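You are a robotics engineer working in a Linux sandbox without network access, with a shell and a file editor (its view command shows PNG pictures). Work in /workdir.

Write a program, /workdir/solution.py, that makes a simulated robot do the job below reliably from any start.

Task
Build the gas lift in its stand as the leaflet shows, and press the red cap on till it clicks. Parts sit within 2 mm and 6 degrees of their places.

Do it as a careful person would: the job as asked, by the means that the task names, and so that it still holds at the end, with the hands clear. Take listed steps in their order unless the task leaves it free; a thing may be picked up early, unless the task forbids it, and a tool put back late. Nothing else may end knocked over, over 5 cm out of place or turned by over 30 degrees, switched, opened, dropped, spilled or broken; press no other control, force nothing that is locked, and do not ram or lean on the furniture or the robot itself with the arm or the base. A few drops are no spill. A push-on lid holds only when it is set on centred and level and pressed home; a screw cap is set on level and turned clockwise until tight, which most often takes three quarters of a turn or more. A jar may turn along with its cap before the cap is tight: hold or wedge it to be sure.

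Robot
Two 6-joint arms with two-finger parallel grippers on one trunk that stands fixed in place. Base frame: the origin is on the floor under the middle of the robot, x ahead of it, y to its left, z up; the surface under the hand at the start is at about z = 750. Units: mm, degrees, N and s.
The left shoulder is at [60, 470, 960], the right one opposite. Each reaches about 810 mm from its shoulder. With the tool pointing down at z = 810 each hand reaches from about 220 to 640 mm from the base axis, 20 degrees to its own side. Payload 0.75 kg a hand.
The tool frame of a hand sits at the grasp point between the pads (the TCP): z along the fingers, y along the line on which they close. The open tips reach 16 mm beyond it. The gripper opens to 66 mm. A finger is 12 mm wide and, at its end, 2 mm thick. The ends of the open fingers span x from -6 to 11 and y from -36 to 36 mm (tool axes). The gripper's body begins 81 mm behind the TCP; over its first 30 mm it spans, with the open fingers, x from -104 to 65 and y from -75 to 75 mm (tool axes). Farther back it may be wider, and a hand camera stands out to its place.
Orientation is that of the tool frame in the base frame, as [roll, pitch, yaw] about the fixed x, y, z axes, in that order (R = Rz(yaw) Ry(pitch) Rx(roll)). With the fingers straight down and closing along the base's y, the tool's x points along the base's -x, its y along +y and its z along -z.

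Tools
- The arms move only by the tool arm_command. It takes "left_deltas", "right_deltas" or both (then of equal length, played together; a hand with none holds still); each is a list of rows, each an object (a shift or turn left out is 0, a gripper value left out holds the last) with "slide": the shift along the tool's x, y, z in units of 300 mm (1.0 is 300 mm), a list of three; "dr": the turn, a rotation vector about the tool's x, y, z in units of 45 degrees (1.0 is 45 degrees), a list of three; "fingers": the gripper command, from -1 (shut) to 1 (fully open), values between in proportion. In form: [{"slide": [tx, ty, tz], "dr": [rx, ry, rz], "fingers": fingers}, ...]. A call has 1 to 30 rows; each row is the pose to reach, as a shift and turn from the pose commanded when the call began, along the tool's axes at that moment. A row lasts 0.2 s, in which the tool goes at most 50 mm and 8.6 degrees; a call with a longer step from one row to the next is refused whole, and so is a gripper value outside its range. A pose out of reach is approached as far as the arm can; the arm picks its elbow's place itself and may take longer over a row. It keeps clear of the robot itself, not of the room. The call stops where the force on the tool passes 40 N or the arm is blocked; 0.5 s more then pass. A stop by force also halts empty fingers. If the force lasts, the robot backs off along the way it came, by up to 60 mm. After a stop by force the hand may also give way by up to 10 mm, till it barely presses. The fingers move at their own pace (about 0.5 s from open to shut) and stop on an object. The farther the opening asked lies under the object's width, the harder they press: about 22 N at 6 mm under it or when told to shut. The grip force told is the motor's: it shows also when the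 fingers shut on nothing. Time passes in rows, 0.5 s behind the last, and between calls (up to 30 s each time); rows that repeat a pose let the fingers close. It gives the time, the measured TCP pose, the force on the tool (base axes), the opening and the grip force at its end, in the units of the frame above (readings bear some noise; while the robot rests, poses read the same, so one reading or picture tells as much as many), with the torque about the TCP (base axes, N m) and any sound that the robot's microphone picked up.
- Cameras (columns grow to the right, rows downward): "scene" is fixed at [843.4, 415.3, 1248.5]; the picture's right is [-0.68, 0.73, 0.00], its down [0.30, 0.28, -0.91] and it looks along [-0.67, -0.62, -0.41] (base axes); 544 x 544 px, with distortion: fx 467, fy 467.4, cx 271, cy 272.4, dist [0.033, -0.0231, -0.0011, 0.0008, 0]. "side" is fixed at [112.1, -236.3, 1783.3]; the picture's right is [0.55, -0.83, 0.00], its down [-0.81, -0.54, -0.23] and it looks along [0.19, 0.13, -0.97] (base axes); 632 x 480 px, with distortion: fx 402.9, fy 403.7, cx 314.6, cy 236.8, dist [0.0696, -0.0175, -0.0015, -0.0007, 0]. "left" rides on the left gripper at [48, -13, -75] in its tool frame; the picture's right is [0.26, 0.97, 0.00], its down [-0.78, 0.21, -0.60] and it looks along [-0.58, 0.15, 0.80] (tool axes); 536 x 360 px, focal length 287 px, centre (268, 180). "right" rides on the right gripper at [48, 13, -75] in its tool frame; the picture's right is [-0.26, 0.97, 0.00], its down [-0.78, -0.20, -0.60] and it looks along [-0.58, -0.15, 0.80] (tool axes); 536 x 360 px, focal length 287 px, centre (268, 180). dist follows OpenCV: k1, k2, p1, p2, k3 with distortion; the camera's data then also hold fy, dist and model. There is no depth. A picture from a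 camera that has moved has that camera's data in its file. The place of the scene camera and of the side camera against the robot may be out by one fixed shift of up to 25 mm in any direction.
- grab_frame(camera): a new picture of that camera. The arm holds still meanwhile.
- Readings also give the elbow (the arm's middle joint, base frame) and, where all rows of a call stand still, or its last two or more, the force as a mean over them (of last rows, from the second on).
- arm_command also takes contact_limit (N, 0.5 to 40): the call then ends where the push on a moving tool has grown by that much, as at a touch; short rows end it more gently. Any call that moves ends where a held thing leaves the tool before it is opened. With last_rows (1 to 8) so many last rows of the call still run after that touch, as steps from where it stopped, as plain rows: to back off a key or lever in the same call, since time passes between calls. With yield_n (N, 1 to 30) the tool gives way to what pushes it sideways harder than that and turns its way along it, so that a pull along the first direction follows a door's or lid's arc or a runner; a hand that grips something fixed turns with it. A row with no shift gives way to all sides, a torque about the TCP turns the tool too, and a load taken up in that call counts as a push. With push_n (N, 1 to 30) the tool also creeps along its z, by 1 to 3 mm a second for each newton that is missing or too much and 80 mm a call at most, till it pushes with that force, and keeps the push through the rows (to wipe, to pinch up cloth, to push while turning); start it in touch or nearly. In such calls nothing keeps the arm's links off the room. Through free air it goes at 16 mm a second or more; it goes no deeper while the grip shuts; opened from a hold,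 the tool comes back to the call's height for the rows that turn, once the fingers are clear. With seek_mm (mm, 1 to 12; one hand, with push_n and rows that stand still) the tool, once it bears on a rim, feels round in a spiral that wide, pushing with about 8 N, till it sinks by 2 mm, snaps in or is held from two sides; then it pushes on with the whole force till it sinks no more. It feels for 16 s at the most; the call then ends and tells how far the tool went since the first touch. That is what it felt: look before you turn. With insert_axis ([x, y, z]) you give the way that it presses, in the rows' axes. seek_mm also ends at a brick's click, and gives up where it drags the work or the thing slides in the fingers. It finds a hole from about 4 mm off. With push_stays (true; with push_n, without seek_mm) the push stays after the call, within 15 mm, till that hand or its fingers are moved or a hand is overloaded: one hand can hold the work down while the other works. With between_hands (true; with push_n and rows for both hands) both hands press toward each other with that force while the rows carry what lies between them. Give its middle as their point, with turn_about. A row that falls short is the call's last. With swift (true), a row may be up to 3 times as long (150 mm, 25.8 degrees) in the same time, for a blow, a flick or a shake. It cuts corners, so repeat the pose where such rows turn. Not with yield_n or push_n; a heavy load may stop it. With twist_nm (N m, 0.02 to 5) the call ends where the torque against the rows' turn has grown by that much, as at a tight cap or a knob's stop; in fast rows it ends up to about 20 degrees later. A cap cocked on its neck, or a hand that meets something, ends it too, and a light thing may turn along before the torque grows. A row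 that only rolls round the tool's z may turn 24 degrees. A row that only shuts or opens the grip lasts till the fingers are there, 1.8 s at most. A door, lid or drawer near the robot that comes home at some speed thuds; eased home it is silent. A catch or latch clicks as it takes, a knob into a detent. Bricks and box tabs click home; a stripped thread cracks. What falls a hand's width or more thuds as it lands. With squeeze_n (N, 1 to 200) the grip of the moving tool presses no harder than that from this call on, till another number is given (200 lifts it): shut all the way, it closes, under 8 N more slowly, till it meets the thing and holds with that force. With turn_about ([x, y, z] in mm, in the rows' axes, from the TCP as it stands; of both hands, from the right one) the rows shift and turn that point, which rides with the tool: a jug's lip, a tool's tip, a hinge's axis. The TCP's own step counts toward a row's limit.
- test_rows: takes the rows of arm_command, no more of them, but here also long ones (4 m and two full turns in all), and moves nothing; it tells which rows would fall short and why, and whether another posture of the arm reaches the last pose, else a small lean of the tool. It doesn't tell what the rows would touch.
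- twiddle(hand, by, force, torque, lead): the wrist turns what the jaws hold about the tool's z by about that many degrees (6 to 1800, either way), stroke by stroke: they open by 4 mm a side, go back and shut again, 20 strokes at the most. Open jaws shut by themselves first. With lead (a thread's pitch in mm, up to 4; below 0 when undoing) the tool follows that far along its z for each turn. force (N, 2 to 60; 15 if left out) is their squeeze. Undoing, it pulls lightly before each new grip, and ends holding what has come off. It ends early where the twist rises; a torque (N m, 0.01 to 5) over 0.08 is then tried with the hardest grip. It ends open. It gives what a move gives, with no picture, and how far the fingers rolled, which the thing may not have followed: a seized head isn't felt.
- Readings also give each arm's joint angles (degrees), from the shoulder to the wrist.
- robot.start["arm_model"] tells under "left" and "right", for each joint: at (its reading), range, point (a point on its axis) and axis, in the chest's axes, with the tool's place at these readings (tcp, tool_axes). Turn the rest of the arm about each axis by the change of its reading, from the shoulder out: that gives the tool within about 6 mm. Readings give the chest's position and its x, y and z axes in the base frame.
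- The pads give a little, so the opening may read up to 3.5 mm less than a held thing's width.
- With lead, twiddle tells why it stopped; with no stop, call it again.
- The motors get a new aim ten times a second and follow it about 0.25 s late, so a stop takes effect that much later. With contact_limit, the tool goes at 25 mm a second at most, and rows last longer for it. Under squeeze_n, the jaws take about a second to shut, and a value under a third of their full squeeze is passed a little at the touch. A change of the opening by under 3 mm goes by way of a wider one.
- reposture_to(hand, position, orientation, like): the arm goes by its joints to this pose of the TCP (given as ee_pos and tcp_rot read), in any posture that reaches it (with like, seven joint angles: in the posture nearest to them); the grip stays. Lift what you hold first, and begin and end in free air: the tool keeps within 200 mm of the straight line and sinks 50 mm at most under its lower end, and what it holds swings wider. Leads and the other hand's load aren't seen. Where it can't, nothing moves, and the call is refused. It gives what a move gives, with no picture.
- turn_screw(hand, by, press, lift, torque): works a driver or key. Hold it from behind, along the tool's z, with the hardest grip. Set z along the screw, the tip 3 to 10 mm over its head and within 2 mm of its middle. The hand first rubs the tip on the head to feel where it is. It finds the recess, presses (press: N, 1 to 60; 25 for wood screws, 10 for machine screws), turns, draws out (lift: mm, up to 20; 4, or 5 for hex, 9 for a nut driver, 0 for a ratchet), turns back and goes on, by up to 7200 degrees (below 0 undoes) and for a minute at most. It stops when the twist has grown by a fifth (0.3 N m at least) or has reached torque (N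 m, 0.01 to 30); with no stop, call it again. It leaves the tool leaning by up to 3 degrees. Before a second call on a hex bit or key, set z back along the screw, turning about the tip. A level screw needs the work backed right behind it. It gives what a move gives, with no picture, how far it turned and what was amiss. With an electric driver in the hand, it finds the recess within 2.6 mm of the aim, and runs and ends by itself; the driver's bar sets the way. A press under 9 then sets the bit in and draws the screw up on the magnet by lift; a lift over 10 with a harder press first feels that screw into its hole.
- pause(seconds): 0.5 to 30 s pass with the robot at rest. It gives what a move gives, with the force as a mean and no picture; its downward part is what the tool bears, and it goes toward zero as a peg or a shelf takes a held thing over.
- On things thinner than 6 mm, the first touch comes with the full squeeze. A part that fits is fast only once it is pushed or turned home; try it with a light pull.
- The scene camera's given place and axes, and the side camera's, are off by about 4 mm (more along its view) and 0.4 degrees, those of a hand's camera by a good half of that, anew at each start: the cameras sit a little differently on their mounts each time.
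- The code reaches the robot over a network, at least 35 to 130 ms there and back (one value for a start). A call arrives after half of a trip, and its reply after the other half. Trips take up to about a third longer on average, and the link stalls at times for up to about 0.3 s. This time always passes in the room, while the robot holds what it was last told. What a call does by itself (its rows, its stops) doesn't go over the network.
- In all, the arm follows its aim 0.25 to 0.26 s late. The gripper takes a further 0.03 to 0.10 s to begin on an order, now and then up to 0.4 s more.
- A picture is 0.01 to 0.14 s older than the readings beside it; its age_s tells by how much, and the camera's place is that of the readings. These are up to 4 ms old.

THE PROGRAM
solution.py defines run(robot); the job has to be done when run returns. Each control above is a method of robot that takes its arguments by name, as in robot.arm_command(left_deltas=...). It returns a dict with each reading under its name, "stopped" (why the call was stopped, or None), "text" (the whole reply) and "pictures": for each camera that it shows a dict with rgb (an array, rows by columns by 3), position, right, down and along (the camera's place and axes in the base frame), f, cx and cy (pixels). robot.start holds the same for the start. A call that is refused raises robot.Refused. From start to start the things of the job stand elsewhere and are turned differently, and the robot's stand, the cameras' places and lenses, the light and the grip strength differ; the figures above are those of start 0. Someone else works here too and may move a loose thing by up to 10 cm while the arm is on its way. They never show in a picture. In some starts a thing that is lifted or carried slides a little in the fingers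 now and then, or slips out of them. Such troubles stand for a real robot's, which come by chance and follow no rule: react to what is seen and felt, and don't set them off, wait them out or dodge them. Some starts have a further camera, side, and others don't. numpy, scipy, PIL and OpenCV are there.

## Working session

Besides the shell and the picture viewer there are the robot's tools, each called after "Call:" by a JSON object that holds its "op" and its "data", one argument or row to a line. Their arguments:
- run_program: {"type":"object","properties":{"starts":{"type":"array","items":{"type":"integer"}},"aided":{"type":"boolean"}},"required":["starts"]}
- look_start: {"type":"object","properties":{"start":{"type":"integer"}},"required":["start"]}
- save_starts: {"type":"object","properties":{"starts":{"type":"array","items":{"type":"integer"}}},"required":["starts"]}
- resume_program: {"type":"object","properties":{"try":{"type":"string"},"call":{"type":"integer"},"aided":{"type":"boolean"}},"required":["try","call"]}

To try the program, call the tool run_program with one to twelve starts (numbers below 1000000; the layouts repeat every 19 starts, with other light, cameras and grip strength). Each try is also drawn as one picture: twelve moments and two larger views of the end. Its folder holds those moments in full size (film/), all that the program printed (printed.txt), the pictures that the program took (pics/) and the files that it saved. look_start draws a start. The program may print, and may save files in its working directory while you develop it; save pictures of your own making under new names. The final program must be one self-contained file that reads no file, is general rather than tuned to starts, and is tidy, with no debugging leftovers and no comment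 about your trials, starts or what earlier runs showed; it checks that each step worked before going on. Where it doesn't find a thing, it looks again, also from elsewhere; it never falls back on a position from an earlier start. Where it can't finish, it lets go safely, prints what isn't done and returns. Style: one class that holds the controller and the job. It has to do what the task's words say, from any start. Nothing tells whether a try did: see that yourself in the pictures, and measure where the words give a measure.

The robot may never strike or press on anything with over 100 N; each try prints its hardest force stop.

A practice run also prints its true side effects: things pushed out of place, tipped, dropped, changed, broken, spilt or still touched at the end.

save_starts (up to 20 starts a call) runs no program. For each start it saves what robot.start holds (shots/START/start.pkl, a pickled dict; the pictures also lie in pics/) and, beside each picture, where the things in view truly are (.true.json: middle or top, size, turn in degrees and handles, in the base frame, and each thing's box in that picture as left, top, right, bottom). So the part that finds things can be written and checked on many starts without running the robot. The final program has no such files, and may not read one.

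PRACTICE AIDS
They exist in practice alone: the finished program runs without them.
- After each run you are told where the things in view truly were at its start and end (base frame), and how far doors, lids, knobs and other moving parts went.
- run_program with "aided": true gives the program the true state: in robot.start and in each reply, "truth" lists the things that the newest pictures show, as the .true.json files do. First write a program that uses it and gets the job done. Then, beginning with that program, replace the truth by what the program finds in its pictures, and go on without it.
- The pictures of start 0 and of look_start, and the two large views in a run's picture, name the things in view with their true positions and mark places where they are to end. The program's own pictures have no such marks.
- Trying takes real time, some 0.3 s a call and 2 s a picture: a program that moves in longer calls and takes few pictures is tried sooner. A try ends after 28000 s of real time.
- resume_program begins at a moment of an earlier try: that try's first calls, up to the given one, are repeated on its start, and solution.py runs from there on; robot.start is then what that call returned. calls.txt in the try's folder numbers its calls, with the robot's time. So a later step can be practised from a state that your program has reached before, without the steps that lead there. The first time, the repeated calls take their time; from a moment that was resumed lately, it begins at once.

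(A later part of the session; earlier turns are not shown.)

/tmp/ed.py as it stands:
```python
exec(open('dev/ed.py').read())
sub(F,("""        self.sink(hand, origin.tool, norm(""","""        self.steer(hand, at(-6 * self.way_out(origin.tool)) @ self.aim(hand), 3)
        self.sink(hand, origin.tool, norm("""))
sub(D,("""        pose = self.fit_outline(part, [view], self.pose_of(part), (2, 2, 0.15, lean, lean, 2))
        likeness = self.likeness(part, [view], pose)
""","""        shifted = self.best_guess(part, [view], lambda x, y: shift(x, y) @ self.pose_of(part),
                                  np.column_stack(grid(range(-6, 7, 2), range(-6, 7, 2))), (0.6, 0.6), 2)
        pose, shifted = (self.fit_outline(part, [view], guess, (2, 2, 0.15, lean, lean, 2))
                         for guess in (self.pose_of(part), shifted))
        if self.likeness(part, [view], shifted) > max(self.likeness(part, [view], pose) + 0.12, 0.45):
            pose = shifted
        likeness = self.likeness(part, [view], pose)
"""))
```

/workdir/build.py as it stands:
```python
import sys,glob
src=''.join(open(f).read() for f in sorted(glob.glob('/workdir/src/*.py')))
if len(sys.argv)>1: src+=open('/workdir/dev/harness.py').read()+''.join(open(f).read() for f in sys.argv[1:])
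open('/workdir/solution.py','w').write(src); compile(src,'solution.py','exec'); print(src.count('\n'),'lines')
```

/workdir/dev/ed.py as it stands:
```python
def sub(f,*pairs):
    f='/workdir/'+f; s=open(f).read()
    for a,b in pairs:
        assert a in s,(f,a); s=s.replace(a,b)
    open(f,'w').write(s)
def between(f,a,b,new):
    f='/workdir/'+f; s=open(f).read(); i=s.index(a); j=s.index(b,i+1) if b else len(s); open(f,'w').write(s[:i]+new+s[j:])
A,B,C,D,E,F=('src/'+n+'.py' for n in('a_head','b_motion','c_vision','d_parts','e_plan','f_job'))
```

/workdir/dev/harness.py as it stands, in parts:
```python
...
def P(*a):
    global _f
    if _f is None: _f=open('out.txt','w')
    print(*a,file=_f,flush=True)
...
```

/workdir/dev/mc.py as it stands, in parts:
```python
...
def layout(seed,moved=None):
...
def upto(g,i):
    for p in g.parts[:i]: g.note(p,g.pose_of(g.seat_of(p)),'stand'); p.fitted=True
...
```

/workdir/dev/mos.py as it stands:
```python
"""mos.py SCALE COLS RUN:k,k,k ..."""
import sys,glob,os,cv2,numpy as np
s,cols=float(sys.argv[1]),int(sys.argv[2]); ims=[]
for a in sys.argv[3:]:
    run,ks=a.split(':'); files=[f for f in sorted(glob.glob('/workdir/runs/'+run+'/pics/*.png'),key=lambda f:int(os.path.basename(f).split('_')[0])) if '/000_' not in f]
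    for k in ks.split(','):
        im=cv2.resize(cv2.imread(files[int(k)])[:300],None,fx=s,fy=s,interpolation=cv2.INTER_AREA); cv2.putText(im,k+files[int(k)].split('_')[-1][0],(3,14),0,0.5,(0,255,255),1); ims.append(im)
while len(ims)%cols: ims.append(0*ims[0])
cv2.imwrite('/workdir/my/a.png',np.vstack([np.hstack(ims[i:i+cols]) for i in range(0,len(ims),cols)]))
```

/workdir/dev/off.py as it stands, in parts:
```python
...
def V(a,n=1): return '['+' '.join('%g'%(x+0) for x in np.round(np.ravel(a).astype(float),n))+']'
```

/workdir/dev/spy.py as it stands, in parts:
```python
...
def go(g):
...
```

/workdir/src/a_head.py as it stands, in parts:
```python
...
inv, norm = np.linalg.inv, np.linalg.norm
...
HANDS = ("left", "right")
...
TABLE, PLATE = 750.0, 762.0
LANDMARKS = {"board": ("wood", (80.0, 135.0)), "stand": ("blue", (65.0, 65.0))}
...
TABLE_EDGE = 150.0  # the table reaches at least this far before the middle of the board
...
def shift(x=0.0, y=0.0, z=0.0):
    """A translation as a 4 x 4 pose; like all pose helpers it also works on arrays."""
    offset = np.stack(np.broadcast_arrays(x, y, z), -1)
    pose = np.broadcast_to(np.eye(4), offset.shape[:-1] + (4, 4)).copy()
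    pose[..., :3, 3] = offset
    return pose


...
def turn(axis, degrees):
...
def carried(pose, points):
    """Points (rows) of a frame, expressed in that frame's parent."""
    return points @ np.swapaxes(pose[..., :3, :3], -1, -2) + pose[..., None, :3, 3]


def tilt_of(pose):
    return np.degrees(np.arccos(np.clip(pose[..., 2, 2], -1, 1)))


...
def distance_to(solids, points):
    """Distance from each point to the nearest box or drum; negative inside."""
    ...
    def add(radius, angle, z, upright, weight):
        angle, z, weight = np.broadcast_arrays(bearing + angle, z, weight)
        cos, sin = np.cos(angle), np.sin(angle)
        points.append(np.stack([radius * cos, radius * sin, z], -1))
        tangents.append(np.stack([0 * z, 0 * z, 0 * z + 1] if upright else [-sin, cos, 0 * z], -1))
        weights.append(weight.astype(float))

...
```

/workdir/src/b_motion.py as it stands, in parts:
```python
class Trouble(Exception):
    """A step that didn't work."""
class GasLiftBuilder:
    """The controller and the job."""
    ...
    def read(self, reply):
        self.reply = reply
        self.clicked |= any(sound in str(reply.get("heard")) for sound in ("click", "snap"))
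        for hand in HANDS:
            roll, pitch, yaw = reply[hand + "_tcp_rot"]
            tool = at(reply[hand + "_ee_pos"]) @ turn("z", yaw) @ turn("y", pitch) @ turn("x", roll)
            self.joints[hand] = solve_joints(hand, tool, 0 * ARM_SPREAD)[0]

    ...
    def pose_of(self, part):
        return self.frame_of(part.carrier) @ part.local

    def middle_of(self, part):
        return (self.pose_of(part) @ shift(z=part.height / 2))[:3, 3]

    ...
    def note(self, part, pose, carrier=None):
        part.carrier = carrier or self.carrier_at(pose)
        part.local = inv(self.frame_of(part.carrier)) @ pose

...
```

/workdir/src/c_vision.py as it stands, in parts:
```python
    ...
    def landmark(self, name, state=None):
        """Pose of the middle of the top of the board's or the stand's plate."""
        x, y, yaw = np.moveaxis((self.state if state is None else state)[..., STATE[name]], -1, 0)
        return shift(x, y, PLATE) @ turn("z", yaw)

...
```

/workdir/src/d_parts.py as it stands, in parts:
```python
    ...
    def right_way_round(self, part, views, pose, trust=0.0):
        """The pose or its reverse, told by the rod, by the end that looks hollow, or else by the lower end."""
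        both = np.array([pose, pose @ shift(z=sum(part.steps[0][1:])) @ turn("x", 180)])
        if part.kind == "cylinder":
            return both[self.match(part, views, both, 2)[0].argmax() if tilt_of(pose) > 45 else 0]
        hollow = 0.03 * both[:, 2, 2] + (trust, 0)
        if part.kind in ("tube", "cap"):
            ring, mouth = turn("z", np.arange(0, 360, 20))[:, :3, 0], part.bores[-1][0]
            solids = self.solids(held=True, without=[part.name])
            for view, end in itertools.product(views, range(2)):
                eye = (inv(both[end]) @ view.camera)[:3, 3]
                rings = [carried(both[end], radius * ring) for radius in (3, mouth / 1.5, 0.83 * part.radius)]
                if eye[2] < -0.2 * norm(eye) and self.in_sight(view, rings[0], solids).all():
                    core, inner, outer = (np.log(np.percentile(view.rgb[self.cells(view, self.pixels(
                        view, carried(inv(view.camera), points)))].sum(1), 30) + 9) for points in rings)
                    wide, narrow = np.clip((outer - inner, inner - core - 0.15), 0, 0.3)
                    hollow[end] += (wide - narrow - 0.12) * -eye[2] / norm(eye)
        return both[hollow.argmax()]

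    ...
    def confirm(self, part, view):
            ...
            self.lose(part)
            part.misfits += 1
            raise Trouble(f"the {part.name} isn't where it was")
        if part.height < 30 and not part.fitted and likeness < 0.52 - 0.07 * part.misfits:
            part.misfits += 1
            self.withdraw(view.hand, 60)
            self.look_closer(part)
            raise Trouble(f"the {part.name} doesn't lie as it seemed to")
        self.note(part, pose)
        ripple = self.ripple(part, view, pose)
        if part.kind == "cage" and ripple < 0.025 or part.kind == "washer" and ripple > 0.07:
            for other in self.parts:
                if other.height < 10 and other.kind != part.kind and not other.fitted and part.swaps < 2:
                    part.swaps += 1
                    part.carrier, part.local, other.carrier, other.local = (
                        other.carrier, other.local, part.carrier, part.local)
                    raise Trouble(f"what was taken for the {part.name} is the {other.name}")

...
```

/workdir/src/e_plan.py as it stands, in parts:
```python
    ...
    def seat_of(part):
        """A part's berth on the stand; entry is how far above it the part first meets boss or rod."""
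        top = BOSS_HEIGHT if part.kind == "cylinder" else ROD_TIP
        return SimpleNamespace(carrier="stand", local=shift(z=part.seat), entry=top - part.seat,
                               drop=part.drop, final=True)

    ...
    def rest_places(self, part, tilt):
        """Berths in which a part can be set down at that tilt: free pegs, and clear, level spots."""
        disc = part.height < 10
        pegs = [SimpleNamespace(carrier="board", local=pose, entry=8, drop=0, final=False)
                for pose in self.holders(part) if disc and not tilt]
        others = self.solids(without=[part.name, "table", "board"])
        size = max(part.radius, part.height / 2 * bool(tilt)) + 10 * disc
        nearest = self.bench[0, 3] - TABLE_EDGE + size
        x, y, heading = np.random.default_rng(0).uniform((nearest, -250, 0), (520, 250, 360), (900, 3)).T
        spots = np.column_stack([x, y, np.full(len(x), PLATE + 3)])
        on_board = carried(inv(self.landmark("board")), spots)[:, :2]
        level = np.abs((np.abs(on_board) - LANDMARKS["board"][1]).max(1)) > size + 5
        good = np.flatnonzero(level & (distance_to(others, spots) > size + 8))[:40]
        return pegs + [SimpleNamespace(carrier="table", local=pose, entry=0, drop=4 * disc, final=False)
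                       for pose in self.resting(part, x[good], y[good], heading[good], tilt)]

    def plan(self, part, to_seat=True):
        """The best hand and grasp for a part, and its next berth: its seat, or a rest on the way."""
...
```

View /workdir/my/a.png

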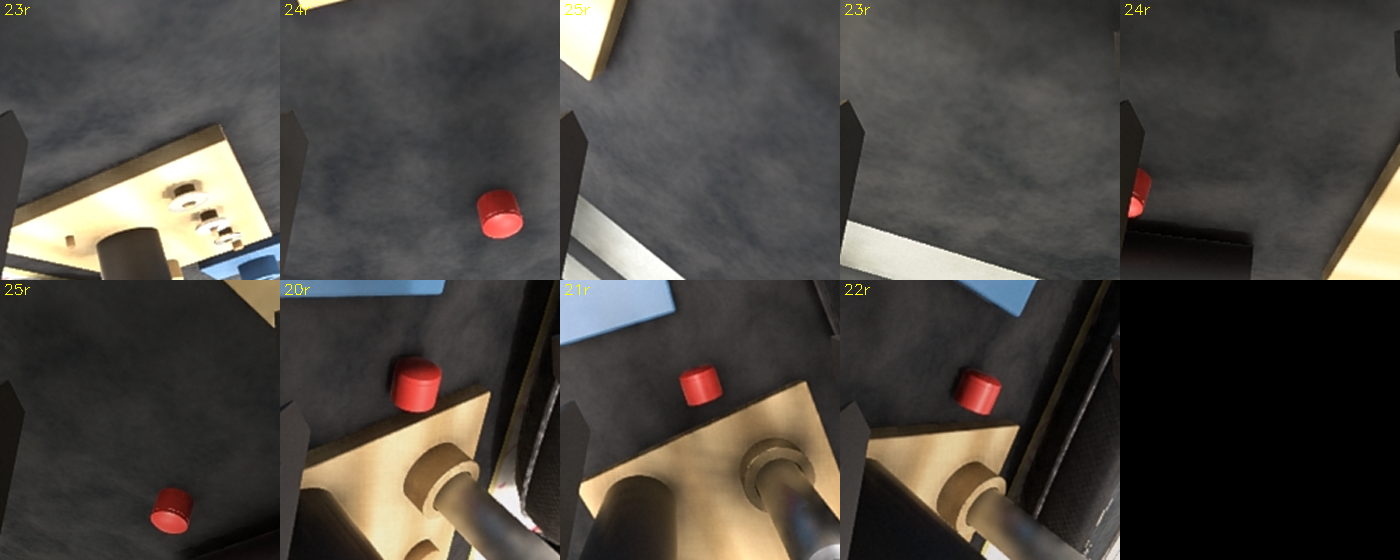

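```bash
cd /workdir && python - <<'E'
exec(open('dev/ed.py').read())
sub(D,('''        self.note(part, pose)
        ripple = self.ripple(part, view, pose)
''','''        self.note(part, self.right_way_round(part, [view], pose, 0.05) if part.kind in ("tube", "cap") else pose)
        if tilt_of(inv(pose) @ self.pose_of(part)) > 90:
            raise Trouble(f"the {part.name} is the other way round")
        ripple = self.ripple(part, view, pose)
'''))
E
cat > dev/e21.py <<'E'
def main(rec):
    g=GasLiftBuilder(rec); old=g.advance; done=set()
    def adv(p):
        if p.carrier in('table','board') and p.kind in('tube','cap') and p.name not in done and tilt_of(p.local)>45:
            done.add(p.name); p.local=p.local@shift(z=p.height)@turn('x',180); P('FLIPPED',p.name)
        old(p)
    g.advance=adv; go(g)
E
python build.py dev/spy.py dev/e21.py
```

```text
1772 lines
```

Call:
{"op": "run_program", "data": {
  "starts": [228,231,232,233,239,245],
  "aided": true
}}

```text
start 228: the program ran to its end; ended at 1205 s after 630 calls; force stops 0; side effects: none; picture: runs/035_start228/film.png
truly, at the start (base frame, mm): gas lift stand middle [323.0, 171.0, 771.0], turned -89.0 degrees; gas cylinder middle [335.0, -50.0, 851.0], turned -93.0 degrees; rubber buffer middle [286.0, -232.0, 770.0], turned -16.0 degrees; bearing washer middle [248.0, -101.0, 771.0], turned -93.0 degrees; ball cage middle [244.0, -165.0, 772.0], turned -93.0 degrees; bearing washer middle [241.0, -230.0, 771.0], turned -93.0 degrees; outer tube middle [205.0, -372.0, 775.0], turned -3.0 degrees; retaining cap middle [277.0, 21.0, 761.0], turned 5.0 degrees; gas lift leaflet middle [620.0, 40.0, 963.0], turned -90.0 degrees; tension knob middle [614.0, -389.0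, 846.0], turned to 720.0 degrees (shut 0.0, open 2160.0); gas lift column middle [696.0, -384.0, 1078.0], slid to 100.0 (shut 0.0, open 100.0); gas lift parts board middle [291.0, -138.0, 766.0], turned -93.0 degrees; screw middle [486.0, 274.0, 821.0], turned -90.0 degrees; rocking housing middle [669.0, -385.0, 809.0], turned to -0.0 degrees (shut 0.0, open 12.0); height lever middle [689.0, -592.0, 800.0], turned to -0.0 degrees (shut 0.0, open 10.0); tilt mechanism middle [680.0, -385.0, 773.0], turned -86.0 degrees
truly, at the end (base frame, mm): gas lift stand middle [323.0, 171.0, 771.0], turned -89.0 degrees; gas cylinder middle [323.0, 171.0, 855.0], turned -49.0 degrees; rubber buffer middle [322.0, 171.0, 884.0], turned 37.0 degrees; bearing washer middle [322.0, 171.0, 917.0], turned -143.0 degrees; ball cage middle [322.0, 171.0, 921.0], turned -136.0 degrees; bearing washer middle [322.0, 171.0, 924.0], turned -138.0 degrees; outer tube middle [322.0, 171.0, 867.0], turned -106.0 degrees; retaining cap middle [323.0, 171.0, 940.0], turned 141.0 degrees; gas lift column middle [696.0, -384.0, 1078.0], slid to 100.0 (shut 0.0, open 100.0); screw middle [486.0, 274.0, 821.0], turned -90.0 degrees; tension knob middle [614.0, -389.0, 846.0], turned to 720.0 degrees (shut 0.0, open 2160.0); cross-head screwdriver middle [516.0, 450.0, 764.0], turned -95.0 degrees
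truly, parts that move: tension knob turns from 0 (shut) to 2160 (open) degrees: 720 at the start, 720 to 720 on the way, 720 at the end; gas lift column slides from 0 (shut) to 100 (open) mm: 100 at the start, 100 to 100 on the way, 100 at the end; rocking housing turns from 0 (shut) to 12 (open) degrees: -0 at the start, -0 to -0 on the way, -0 at the end; height lever turns from 0 (shut) to 10 (open) degrees: -0 at the start, -0 to -0 on the way, -0 at the end
Trouble: neither hand can deal with the outer tube.
Trouble: neither hand can deal with the outer tube.
Trouble: the red cap is the other way round.
The gas lift is built and its cap has clicked.

start 231: the program ran to its end; ended at 922 s after 422 calls; force stops 0; side effects: none; picture: runs/035_start231/film.png
truly, at the start (base frame, mm): gas lift stand middle [448.0, 207.0, 771.0], turned 111.0 degrees; gas cylinder middle [507.0, -10.0, 851.0], turned -92.0 degrees; rubber buffer middle [477.0, 50.0, 764.0], turned 79.0 degrees; bearing washer middle [420.0, -61.0, 771.0], turned -92.0 degrees; ball cage middle [417.0, -126.0, 772.0], turned -92.0 degrees; bearing washer middle [414.0, -191.0, 771.0], turned -92.0 degrees; outer tube middle [418.0, -338.0, 774.0], turned 179.0 degrees; retaining cap middle [391.0, 73.0, 759.0], turned -155.0 degrees; gas lift parts board middle [463.0, -98.0, 766.0], turned -92.0 degrees; screw middle [636.0, 324.0, 821.0], turned -90.0 degrees
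truly, at the end (base frame, mm): gas lift stand middle [448.0, 207.0, 771.0], turned 111.0 degrees; gas cylinder middle [447.0, 207.0, 855.0], turned -45.0 degrees; rubber buffer middle [447.0, 207.0, 884.0], turned 86.0 degrees; bearing washer middle [447.0, 207.0, 917.0], turned -149.0 degrees; ball cage middle [447.0, 208.0, 921.0], turned -135.0 degrees; bearing washer middle [447.0, 208.0, 925.0], turned 15.0 degrees; outer tube middle [341.0, 158.0, 813.0], turned 174.0 degrees; retaining cap middle [391.0, 73.0, 759.0], turned -155.0 degrees; gas lift leaflet middle [770.0, 90.0, 963.0], turned -90.0 degrees; gas lift parts board middle [458.0, -96.0, 766.0], turned -92.0 degrees; cross-head screwdriver middle [666.0, 500.0, 764.0], turned -95.0 degrees; screw middle [769.0, 478.0, 770.0], turned -86.0 degrees; screw middle [752.0, 509.0, 766.0], turned -59.0 degrees; screw middle [771.0, 488.0, 771.0], turned -113.0 degrees
truly, parts that move: tension knob turns from 0 (shut) to 2160 (open) degrees: 720 at the start, 720 to 720 on the way, 720 at the end; gas lift column slides from 0 (shut) to 100 (open) mm: 100 at the start, 100 to 100 on the way, 100 at the end; rocking housing turns from 0 (shut) to 12 (open) degrees: -0 at the start, -0 to -0 on the way, -0 at the end; height lever turns from 0 (shut) to 10 (open) degrees: -0 at the start, -0 to -0 on the way, -0 at the end
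Trouble: the outer tube is the other way round.
Trouble: neither hand can deal with the outer tube.
Trouble: neither hand can deal with the outer tube.
Trouble: neither hand can deal with the outer tube.
Trouble: neither hand can deal with the outer tube.
Trouble: neither hand can deal with the outer tube.
Trouble: neither hand can deal with the outer tube.
Trouble: neither hand can deal with the outer tube.
Trouble: neither hand can deal with the outer tube.
n
    try: main(rec)
         ~~~~^^^^^
  File "solution.py", line 1772, in main
    g.advance=adv; go(g)
                   ~~^^^
  File "solution.py", line 1765, in go
    g.stand_back=sb; g.pick=pk; g.build(); P('END',[p.name for p in g.undone()],'cpu %.0f'%time.process_time())
                                ~~~~~~~^^
  File "solution.py", line 1662, in build
    self.stand_back()
    ~~~~~~~~~~~~~~~^^
  File "solution.py", line 1762, in sb
    if n[0]>MAXT[0]: raise SystemError('too many troubles')
                     ^^^^^^^^^^^^^^^^^^^^^^^^^^^^^^^^^^^^^^
SystemError: too many troubles

start 232: the program ran to its end; ended at 1173 s after 635 calls; force stops 0; side effects: none; picture: runs/035_start232/film.png
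truly, at the start (base frame, mm): gas lift stand middle [448.0, 95.0, 771.0], turned -101.0 degrees; gas cylinder middle [511.0, -95.0, 851.0], turned -92.0 degrees; rubber buffer middle [355.0, -346.0, 758.0], turned 10.0 degrees; bearing washer middle [425.0, -148.0, 771.0], turned -92.0 degrees; ball cage middle [423.0, -213.0, 772.0], turned -92.0 degrees; bearing washer middle [421.0, -278.0, 771.0], turned -92.0 degrees; outer tube middle [422.0, -81.0, 825.0], turned 57.0 degrees; retaining cap middle [494.0, -24.0, 761.0], turned 172.0 degrees; gas lift parts board middle [469.0, -184.0, 766.0], turned -92.0 degrees; tension knob middle [764.0, -439.0, 846.0], turned to 720.0 degrees (shut 0.0, open 2160.0); flat screwdriver middle [818.0, -242.0, 764.0], turned 6.0 degrees
truly, at the end (base frame, mm): gas lift stand middle [448.0, 95.0, 771.0], turned -101.0 degrees; gas cylinder middle [448.0, 95.0, 855.0], turned -52.0 degrees; rubber buffer middle [447.0, 94.0, 884.0], turned 77.0 degrees; ball cage middle [448.0, 94.0, 921.0], turned -104.0 degrees; bearing washer middle [448.0, 94.0, 924.0], turned -179.0 degrees; outer tube middle [447.0, 95.0, 867.0], turned 83.0 degrees; retaining cap middle [448.0, 95.0, 940.0], turned -125.0 degrees
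truly, parts that move: tension knob turns from 0 (shut) to 2160 (open) degrees: 720 at the start, 720 to 720 on the way, 720 at the end; gas lift column slides from 0 (shut) to 100 (open) mm: 100 at the start, 100 to 100 on the way, 100 at the end; rocking housing turns from 0 (shut) to 12 (open) degrees: -0 at the start, -0 to -0 on the way, -0 at the end
Trouble: the red cap is the other way round.
The gas lift is built and its cap has clicked.

start 233: the program ran to its end; ended at 836 s after 402 calls; force stops 0; side effects: none; picture: runs/035_start233/film.png
truly, at the start (base frame, mm): gas lift stand middle [363.0, 167.0, 771.0], turned 56.0 degrees; gas cylinder middle [456.0, 3.0, 851.0], turned -90.0 degrees; rubber buffer middle [323.0, -139.0, 758.0], turned 66.0 degrees; bearing washer middle [371.0, -52.0, 771.0], turned -90.0 degrees; ball cage middle [372.0, -117.0, 772.0], turned -90.0 degrees; bearing washer middle [372.0, -182.0, 771.0], turned -90.0 degrees; outer tube middle [482.0, -335.0, 775.0], turned 2.0 degrees; retaining cap middle [351.0, -285.0, 759.0], turned -92.0 degrees; gas lift parts board middle [417.0, -87.0, 766.0], turned -90.0 degrees; tension knob middle [714.0, -339.0, 846.0], turned to 720.0 degrees (shut 0.0, open 2160.0); gas lift column middle [796.0, -334.0, 1078.0], slid to 100.0 (shut 0.0, open 100.0); flat screwdriver middle [768.0, -142.0, 764.0], turned 6.0 degrees; rocking housing middle [769.0, -335.0, 809.0], turned to -0.0 degrees (shut 0.0, open 12.0)
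truly, at the end (base frame, mm): gas lift stand middle [363.0, 167.0, 771.0], turned 56.0 degrees; gas cylinder middle [362.0, 167.0, 855.0], turned -103.0 degrees; rubber buffer middle [362.0, 167.0, 884.0], turned 117.0 degrees; bearing washer middle [362.0, 168.0, 917.0], turned -1.0 degrees; ball cage middle [362.0, 168.0, 921.0], turned 0.0 degrees; bearing washer middle [362.0, 168.0, 925.0], turned 13.0 degrees; outer tube middle [294.0, -7.0, 813.0], turned 88.0 degrees; retaining cap middle [351.0, -285.0, 759.0], turned -92.0 degrees; gas lift parts board middle [414.0, -88.0, 766.0], turned -90.0 degrees; gas lift leaflet middle [720.0, 90.0, 963.0], turned -90.0 degrees; flat screwdriver middle [768.0, -142.0, 764.0], turned 6.0 degrees; chair seat middle [778.0, 132.0, 790.0], turned -90.0 degrees; screw middle [586.0, 324.0, 821.0], turned -90.0 degrees; tension knob middle [714.0, -339.0, 846.0], turned to 720.0 degrees (shut 0.0, open 2160.0)
truly, parts that move: tension knob turns from 0 (shut) to 2160 (open) degrees: 720 at the start, 720 to 720 on the way, 720 at the end; gas lift column slides from 0 (shut) to 100 (open) mm: 100 at the start, 100 to 100 on the way, 100 at the end; rocking housing turns from 0 (shut) to 12 (open) degrees: -0 at the start, -0 to -0 on the way, -0 at the end; height lever turns from 0 (shut) to 10 (open) degrees: -0 at the start, -0 to -0 on the way, -0 at the end
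Trouble: the outer tube is the other way round.
Trouble: neither hand can deal with the outer tube.
Trouble: neither hand can deal with the outer tube.
Trouble: neither hand can deal with the outer tube.
Trouble: neither hand can deal with the outer tube.
Trouble: neither hand can deal with the outer tube.
Trouble: neither hand can deal with the outer tube.
Trouble: neither hand can deal with the outer tube.
Trouble: neither hand can deal with the outer tube.
n
    try: main(rec)
         ~~~~^^^^^
  File "solution.py", line 1772, in main
    g.advance=adv; go(g)
                   ~~^^^
  File "solution.py", line 1765, in go
    g.stand_back=sb; g.pick=pk; g.build(); P('END',[p.name for p in g.undone()],'cpu %.0f'%time.process_time())
                                ~~~~~~~^^
  File "solution.py", line 1662, in build
    self.stand_back()
    ~~~~~~~~~~~~~~~^^
  File "solution.py", line 1762, in sb
    if n[0]>MAXT[0]: raise SystemError('too many troubles')
                     ^^^^^^^^^^^^^^^^^^^^^^^^^^^^^^^^^^^^^^
SystemError: too many troubles

start 239: the program ran to its end; ended at 808 s after 380 calls; force stops 0; side effects: none; picture: runs/035_start239/film.png
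truly, at the start (base frame, mm): gas lift stand middle [425.0, 225.0, 771.0], turned -82.0 degrees; gas cylinder middle [425.0, -13.0, 851.0], turned -90.0 degrees; rubber buffer middle [373.0, -3.0, 770.0], turned 18.0 degrees; bearing washer middle [340.0, -68.0, 771.0], turned -90.0 degrees; ball cage middle [340.0, -133.0, 772.0], turned -90.0 degrees; bearing washer middle [340.0, -198.0, 771.0], turned -90.0 degrees; outer tube middle [514.0, -303.0, 775.0], turned 34.0 degrees; retaining cap middle [336.0, 72.0, 759.0], turned 54.0 degrees; screw middle [586.0, 324.0, 821.0], turned -90.0 degrees; gas lift parts board middle [385.0, -103.0, 766.0], turned -90.0 degrees; gas lift leaflet middle [720.0, 90.0, 963.0], turned -90.0 degrees; screw middle [713.0, 316.0, 821.0], turned -90.0 degrees
truly, at the end (base frame, mm): gas lift stand middle [425.0, 225.0, 771.0], turned -82.0 degrees; gas cylinder middle [424.0, 224.0, 855.0], turned -41.0 degrees; rubber buffer middle [424.0, 224.0, 884.0], turned 40.0 degrees; bearing washer middle [425.0, 224.0, 917.0], turned 19.0 degrees; ball cage middle [425.0, 225.0, 921.0], turned 14.0 degrees; bearing washer middle [424.0, 225.0, 925.0], turned 27.0 degrees; outer tube middle [282.0, 168.0, 813.0], turned 54.0 degrees; retaining cap middle [336.0, 72.0, 759.0], turned 54.0 degrees; gas lift parts board middle [383.0, -102.0, 766.0], turned -90.0 degrees; screw middle [586.0, 324.0, 821.0], turned -90.0 degrees
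truly, parts that move: tension knob turns from 0 (shut) to 2160 (open) degrees: 720 at the start, 720 to 720 on the way, 720 at the end; gas lift column slides from 0 (shut) to 100 (open) mm: 100 at the start, 100 to 100 on the way, 100 at the end; rocking housing turns from 0 (shut) to 12 (open) degrees: -0 at the start, -0 to -0 on the way, -0 at the end; height lever turns from 0 (shut) to 10 (open) degrees: -0 at the start, -0 to -0 on the way, -0 at the end
Trouble: the outer tube is the other way round.
Trouble: neither hand can deal with the outer tube.
Trouble: neither hand can deal with the outer tube.
Trouble: neither hand can deal with the outer tube.
Trouble: the outer tube is the other way round.
Trouble: neither hand can deal with the outer tube.
Trouble: neither hand can deal with the outer tube.
Trouble: neither hand can deal with the outer tube.
Trouble: neither hand can deal with the outer tube.
n
    try: main(rec)
         ~~~~^^^^^
  File "solution.py", line 1772, in main
    g.advance=adv; go(g)
                   ~~^^^
  File "solution.py", line 1765, in go
    g.stand_back=sb; g.pick=pk; g.build(); P('END',[p.name for p in g.undone()],'cpu %.0f'%time.process_time())
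                                ~~~~~~~^^
  File "solution.py", line 1662, in build
    self.stand_back()
    ~~~~~~~~~~~~~~~^^
  File "solution.py", line 1762, in sb
    if n[0]>MAXT[0]: raise SystemError('too many troubles')
                     ^^^^^^^^^^^^^^^^^^^^^^^^^^^^^^^^^^^^^^
SystemError: too many troubles

start 245: the program ran to its end; ended at 687 s after 339 calls; force stops 0; side effects: none; picture: runs/035_start245/film.png
truly, at the start (base frame, mm): gas lift stand middle [340.0, 268.0, 771.0], turned 159.0 degrees; gas cylinder middle [461.0, -3.0, 851.0], turned -93.0 degrees; rubber buffer middle [302.0, -52.0, 758.0], turned 92.0 degrees; bearing washer middle [373.0, -53.0, 771.0], turned -93.0 degrees; ball cage middle [369.0, -118.0, 772.0], turned -93.0 degrees; bearing washer middle [366.0, -183.0, 771.0], turned -93.0 degrees; outer tube middle [458.0, -337.0, 775.0], turned 32.0 degrees; retaining cap middle [457.0, 60.0, 761.0], turned -5.0 degrees; gas lift parts board middle [416.0, -91.0, 766.0], turned -93.0 degrees; screw middle [586.0, 324.0, 821.0], turned -90.0 degrees; gas lift leaflet middle [720.0, 90.0, 963.0], turned -90.0 degrees
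truly, at the end (base frame, mm): 
truly, parts that move: tension knob turns from 0 (shut) to 2160 (open) degrees: 720 at the start, 720 to 720 on the way, 720 at the end; gas lift column slides from 0 (shut) to 100 (open) mm: 100 at the start, 100 to 100 on the way, 100 at the end; rocking housing turns from 0 (shut) to 12 (open) degrees: -0 at the start, -0 to -0 on the way, -0 at the end; height lever turns from 0 (shut) to 10 (open) degrees: -0 at the start, -0 to -0 on the way, -0 at the end
Trouble: the outer tube is the other way round.
Trouble: the outer tube is the other way round.
Trouble: the outer tube is the other way round.
Trouble: the outer tube is the other way round.
Trouble: the outer tube is the other way round.
Trouble: the outer tube is the other way round.
Trouble: the outer tube is the other way round.
Trouble: the outer tube is the other way round.
Trouble: the outer tube is the other way round.
n
    try: main(rec)
         ~~~~^^^^^
  File "solution.py", line 1772, in main
    g.advance=adv; go(g)
                   ~~^^^
  File "solution.py", line 1765, in go
    g.stand_back=sb; g.pick=pk; g.build(); P('END',[p.name for p in g.undone()],'cpu %.0f'%time.process_time())
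                                ~~~~~~~^^
  File "solution.py", line 1662, in build
    self.stand_back()
    ~~~~~~~~~~~~~~~^^
  File "solution.py", line 1762, in sb
    if n[0]>MAXT[0]: raise SystemError('too many troubles')
                     ^^^^^^^^^^^^^^^^^^^^^^^^^^^^^^^^^^^^^^
SystemError: too many troubles
```

```bash
cd /workdir && for s in 245 239 228; do echo "# $s"; awk '/FLIPPED outer/{f=1} f' runs/035_start$s/out.txt | grep -v " cg \| sink " | head -14 | cut -c1-130; done; python dev/mos.py 0.55 5 035_start245:$(grep "other way" runs/035_start245/out.txt | head -5 | sed 's/.* p\([0-9]*\) .*/\1/' | paste -sd,)
```

```text
# 245
FLIPPED outer tube
#272 p70 === outer tube right pitch -50 relay q[40 38 103 -48 61 -49]
#275 p71 confirm 0.76 m[126.5 -602.5 14.2]/90 t[118 -605 13]/90 b 
#277 p72 confirm 0.73 m[126.3 -602.4 14.2]/91 t[118 -605 13]/90 b 
#283 p73 rest [298 157 750]/0
#296 p75 === outer tube left pitch -0  q[-55 19 107 4 53 1]
#299 p76 confirm TROUBLE the outer tube is the other way round [0.53 0.53]
#301 p76 === outer tube left pitch 120 relay q[-79 38 100 57 81 -142]
#303 p77 confirm 0.55 m[-40.1 -113.4 50.9]/180 ?s 
#305 p78 confirm TROUBLE the outer tube is the other way round [0.64 0.64]
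#307 p78 === outer tube left pitch -0  q[-55 19 107 4 53 0]
#309 p79 confirm TROUBLE the outer tube is the other way round [0.53 0.53]
#311 p79 === outer tube left pitch 120 relay q[-76 43 89 48 92 -143]
#313 p80 confirm 0.54 m[-39.5 -113.5 51]/179 s 
# 239
FLIPPED outer tube
#285 p70 === outer tube right pitch -50 relay q[38 42 93 -48 58 -42]
#288 p71 confirm 0.67 m[97.6 -524.4 13.2]/91 t[89 -528 13]/90 b 
#290 p72 confirm 0.69 m[97.5 -524.1 13.2]/90 t[89 -528 13]/90 b 
#296 p73 rest [279 171 750]/0
#310 p75 === outer tube left pitch -0  q[-55 14 114 -1 49 3]
#313 p76 confirm TROUBLE the outer tube is the other way round [0.48 0.48]
#315 p76 plan TROUBLE neither hand can deal with the outer tube [0.48 0.48]
#323 p79 search tube [280 169 813]/180 [0.25 0.03 0.04]
#325 p79 plan TROUBLE neither hand can deal with the outer tube [0.03 0.04]
#333 p82 search tube [281 169 813]/180 [0.17 0.05 0.04]
#335 p82 plan TROUBLE neither hand can deal with the outer tube [0.05 0.04]
#341 p85 search tube [280 169 813]/0 [0.21 0.13 0.14]
#343 p85 === outer tube left pitch -0  q[-55 14 113 -1 50 -3]
# 228
FLIPPED outer tube
#337 p78 plan TROUBLE neither hand can deal with the outer tube [0.67 0.67]
#344 p81 search tube [203 -375 776]/90 [0.49 0.26 0.28]
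#346 p81 plan TROUBLE neither hand can deal with the outer tube [0.26 0.28]
#348 p82 confirm 0.52 m[-120.4 -542.5 14.1]/90 t[-118 -543 13]/90  
#351 p83 confirm 0.57 m[-120.9 -542.6 14.1]/90 t[-118 -543 13]/90  
  #368 MOVED outer tube [205.0, -372.0, 775.0] [236.0, -374.0, 775.0] 90
#389 p94 search tube [233 -376 776]/90 [0.5 0.3 0.31]
#396 p97 search tube [233 -376 777]/90 [0.6 0.35 0.33]
#396 p97 === outer tube right pitch 60 relay q[-8 17 145 38 49 -121]
#398 p98 confirm 0.46 m[-90.4 -545.5 14.9]/89 t[-87 -545 13]/90 sb 
#400 p99 confirm 0.53 m[-90.6 -545.6 14.9]/89 t[-87 -545 13]/90 sb 
#407 p100 rest [224 151 750]/0
#421 p102 === outer tube left pitch -0  q[-63 13 115 2 53 -29]
```

View /workdir/my/a.png

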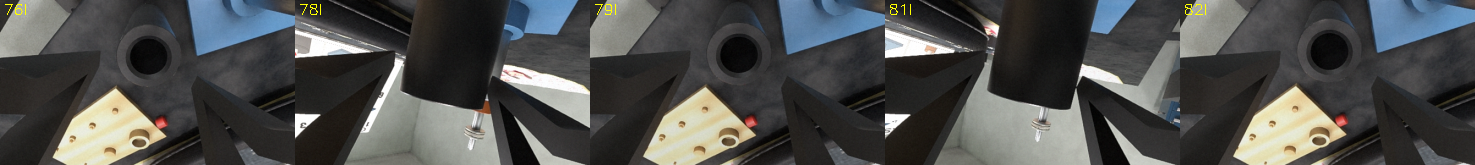

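```bash
cd /workdir && python - <<'E'
exec(open('dev/ed.py').read())
sub(D,("hollow = 0.03 * both[:, 2, 2] + (trust, 0)","hollow = np.array([trust, 0]) if trust else 0.03 * both[:, 2, 2]"),
("told by the rod, by the end that looks hollow, or else by the lower end.","told by the rod or the end that looks hollow; in doubt, upright or as trusted."))
between(E,"        size = max(part.radius","        return pegs +",'''        size, nearest = part.radius + 10 * bool(disc or tilt), self.bench[0, 3] - TABLE_EDGE
        x, y, heading = np.random.default_rng(0).uniform((nearest, -300, 0), (520, 300, 360), (3000, 3)).T
        axis = np.linspace(-0.5, 0.5, 5)[:, None] * (part.height * bool(tilt), 0, 0)
        spots = carried(shift(x, y, PLATE + 3) @ turn("z", heading), axis)
        beyond = (np.abs(carried(inv(self.landmark("board")), spots)[..., :2]) - LANDMARKS["board"][1]).max(2)
        level = np.maximum(beyond.min(1), -beyond.max(1)) > size + 5
        clear = np.minimum(distance_to(others, spots) - 8, spots[..., 0] - nearest).min(1) > size
        good = np.flatnonzero(level & clear)[:48]
''')
E
cat > dev/t18.py <<'E'
__name__='x'
exec(open('/workdir/dev/mc.py').read())
# chains of plans for a part that is upside down / lying / as it is
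import collections; C=collections.Counter()
i,mode,N=int(sys.argv[1]),sys.argv[2],int(sys.argv[3])
for seed in range(N):
    g=layout(seed); upto(g,i); p=g.parts[i]; t=time.time()
    if mode=='flip': p.local=p.local@shift(z=p.height)@turn('x',180)
    s='%d tilt %.0f at %s n%d:'%(seed,tilt_of(p.local),V(g.middle_of(p)[:2],0),len(g.rest_places(p,90)))
    for n in range(6):
        try: h,G,b=g.plan(p)
        except Trouble: s+=' FAIL'; n='fail'; break
        Gi=inv(G); s+=' %s%.0f->%s'%(h[0],np.degrees(np.arctan2(Gi[0,2],-Gi[2,2])),'seat' if b.final else V(g.pose_of(b)[:2,3],0)+'/%.0f'%tilt_of(b.local))
        if b.final: break
        g.note(p,g.pose_of(b))
    C[n]+=1; print(s,'%.0fs'%(time.time()-t),flush=True)
print(C)
E
timeout 570 python dev/t18.py 5 flip 16
```

```text
0 tilt 180 at [456 -387] n48: r-120->[442 -1]/90 l50->[295 284]/0 l-0->seat 5s
1 tilt 180 at [375 -101] n48: r140->[356 -354]/90 r-40->[270 136]/0 l-0->seat 5s
2 tilt 180 at [354 -340] n48: FAIL 3s
3 tilt 180 at [273 -120] n48: l130->[289 243]/90 l-40->[350 188]/0 l-10->seat 6s
4 tilt 180 at [429 38] n6: r140->[384 -337]/90 r-40->[388 45]/0 l-0->seat 4s
5 tilt 90 at [457 -273] n48: r-50->[316 70]/0 l-0->seat 2s
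6 tilt 180 at [274 29] n15: l-120->[400 70]/90 l50->[264 47]/0 l-0->seat 6s
7 tilt 180 at [493 129] n48: r130->[437 -317]/90 r-40->[288 136]/0 l-0->seat 6s
8 tilt 180 at [294 -418] n48: FAIL 3s
9 tilt 180 at [544 -29] n48: l130->[392 155]/90 l-40->[336 -112]/0 l-30->seat 5s
10 tilt 180 at [516 -243] n48: FAIL 3s
11 tilt 90 at [262 -320] n42: r-40->[387 98]/0 l-0->seat 2s
12 tilt 180 at [255 95] n48: l140->[382 354]/90 l-40->[262 54]/0 l-10->seat 5s
13 tilt 180 at [329 28] n48: r140->[338 -166]/90 r-40->[324 -44]/0 l-10->seat 6s
14 tilt 180 at [302 -270] n48: FAIL 4s
15 tilt 180 at [459 134] n48: r130->[443 -317]/90 r-40->[293 77]/0 l-0->seat 6s
Counter({2: 10, 'fail': 4, 1: 2})
```

```bash
cd /workdir && cat > /tmp/q.py <<'E'
import sys
sys.argv.append("        berth = self.seat_of(part)\n        rise=>        print('here',[(h,pitches[np.isfinite(here[k].min(1))]) for k,h in enumerate(HANDS)])\n        berth = self.seat_of(part)\n        rise")
sys.argv.append("                again = there=>                if tilt and np.isfinite(there[1][np.abs(pitches)>110]).any(): print(V(self.pose_of(rest)[:2,3],0),pitches[np.isfinite(there[1])&(np.abs(pitches)>110)],end=' ')\n                again = there")
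__name__='x'
exec(open('/workdir/dev/mc.py').read())
for seed in (2,8,14):
    g=layout(seed); upto(g,5); p=g.parts[5]; p.local=p.local@shift(z=p.height)@turn('x',180)
    try: g.plan(p)
    except Trouble: print()
E
python /tmp/q.py
```

```text
here [('left', array([], dtype=int64)), ('right', array([-150, -140, -130, -120,  120,  130,  140,  150]))]

here [('left', array([], dtype=int64)), ('right', array([-150, -140, -130, -120,  120,  130,  140,  150]))]

here [('left', array([], dtype=int64)), ('right', array([-150, -140, -130, -120,  120,  130,  140,  150]))]
```

```bash
cd /workdir && python - <<'E'
exec(open('dev/ed.py').read())
sub(E,('''        x, y, heading = np.random.default_rng(0).uniform((nearest, -300, 0), (520, 300, 360), (3000, 3)).T
''','''        farthest, span = min(self.chair[0, 3], 520), 450 if tilt else 250
        x, y, heading = np.random.default_rng(0).uniform((nearest, -span, 0), (farthest, span, 360), (3000, 3)).T
'''),("[:48]","[:80 if tilt else 40]"))
E
timeout 570 python dev/t18.py 5 flip 20 | grep -E "FAIL|Counter";  timeout 570 python dev/t18.py 6 flip 20 | grep -E "FAIL|Counter"; timeout 570 python dev/t18.py 5 as 60 | grep -E "FAIL|Counter"
```

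```text
Counter({2: 16, 1: 4})
12 tilt 90 at [270 -80] n80: FAIL 4s
Counter({2: 13, 1: 5, 'fail': 1, 3: 1})
Counter({1: 34, 0: 24, 2: 2})
```

```bash
cd /workdir && python build.py dev/spy.py dev/e21.py
```

```text
1774 lines
```

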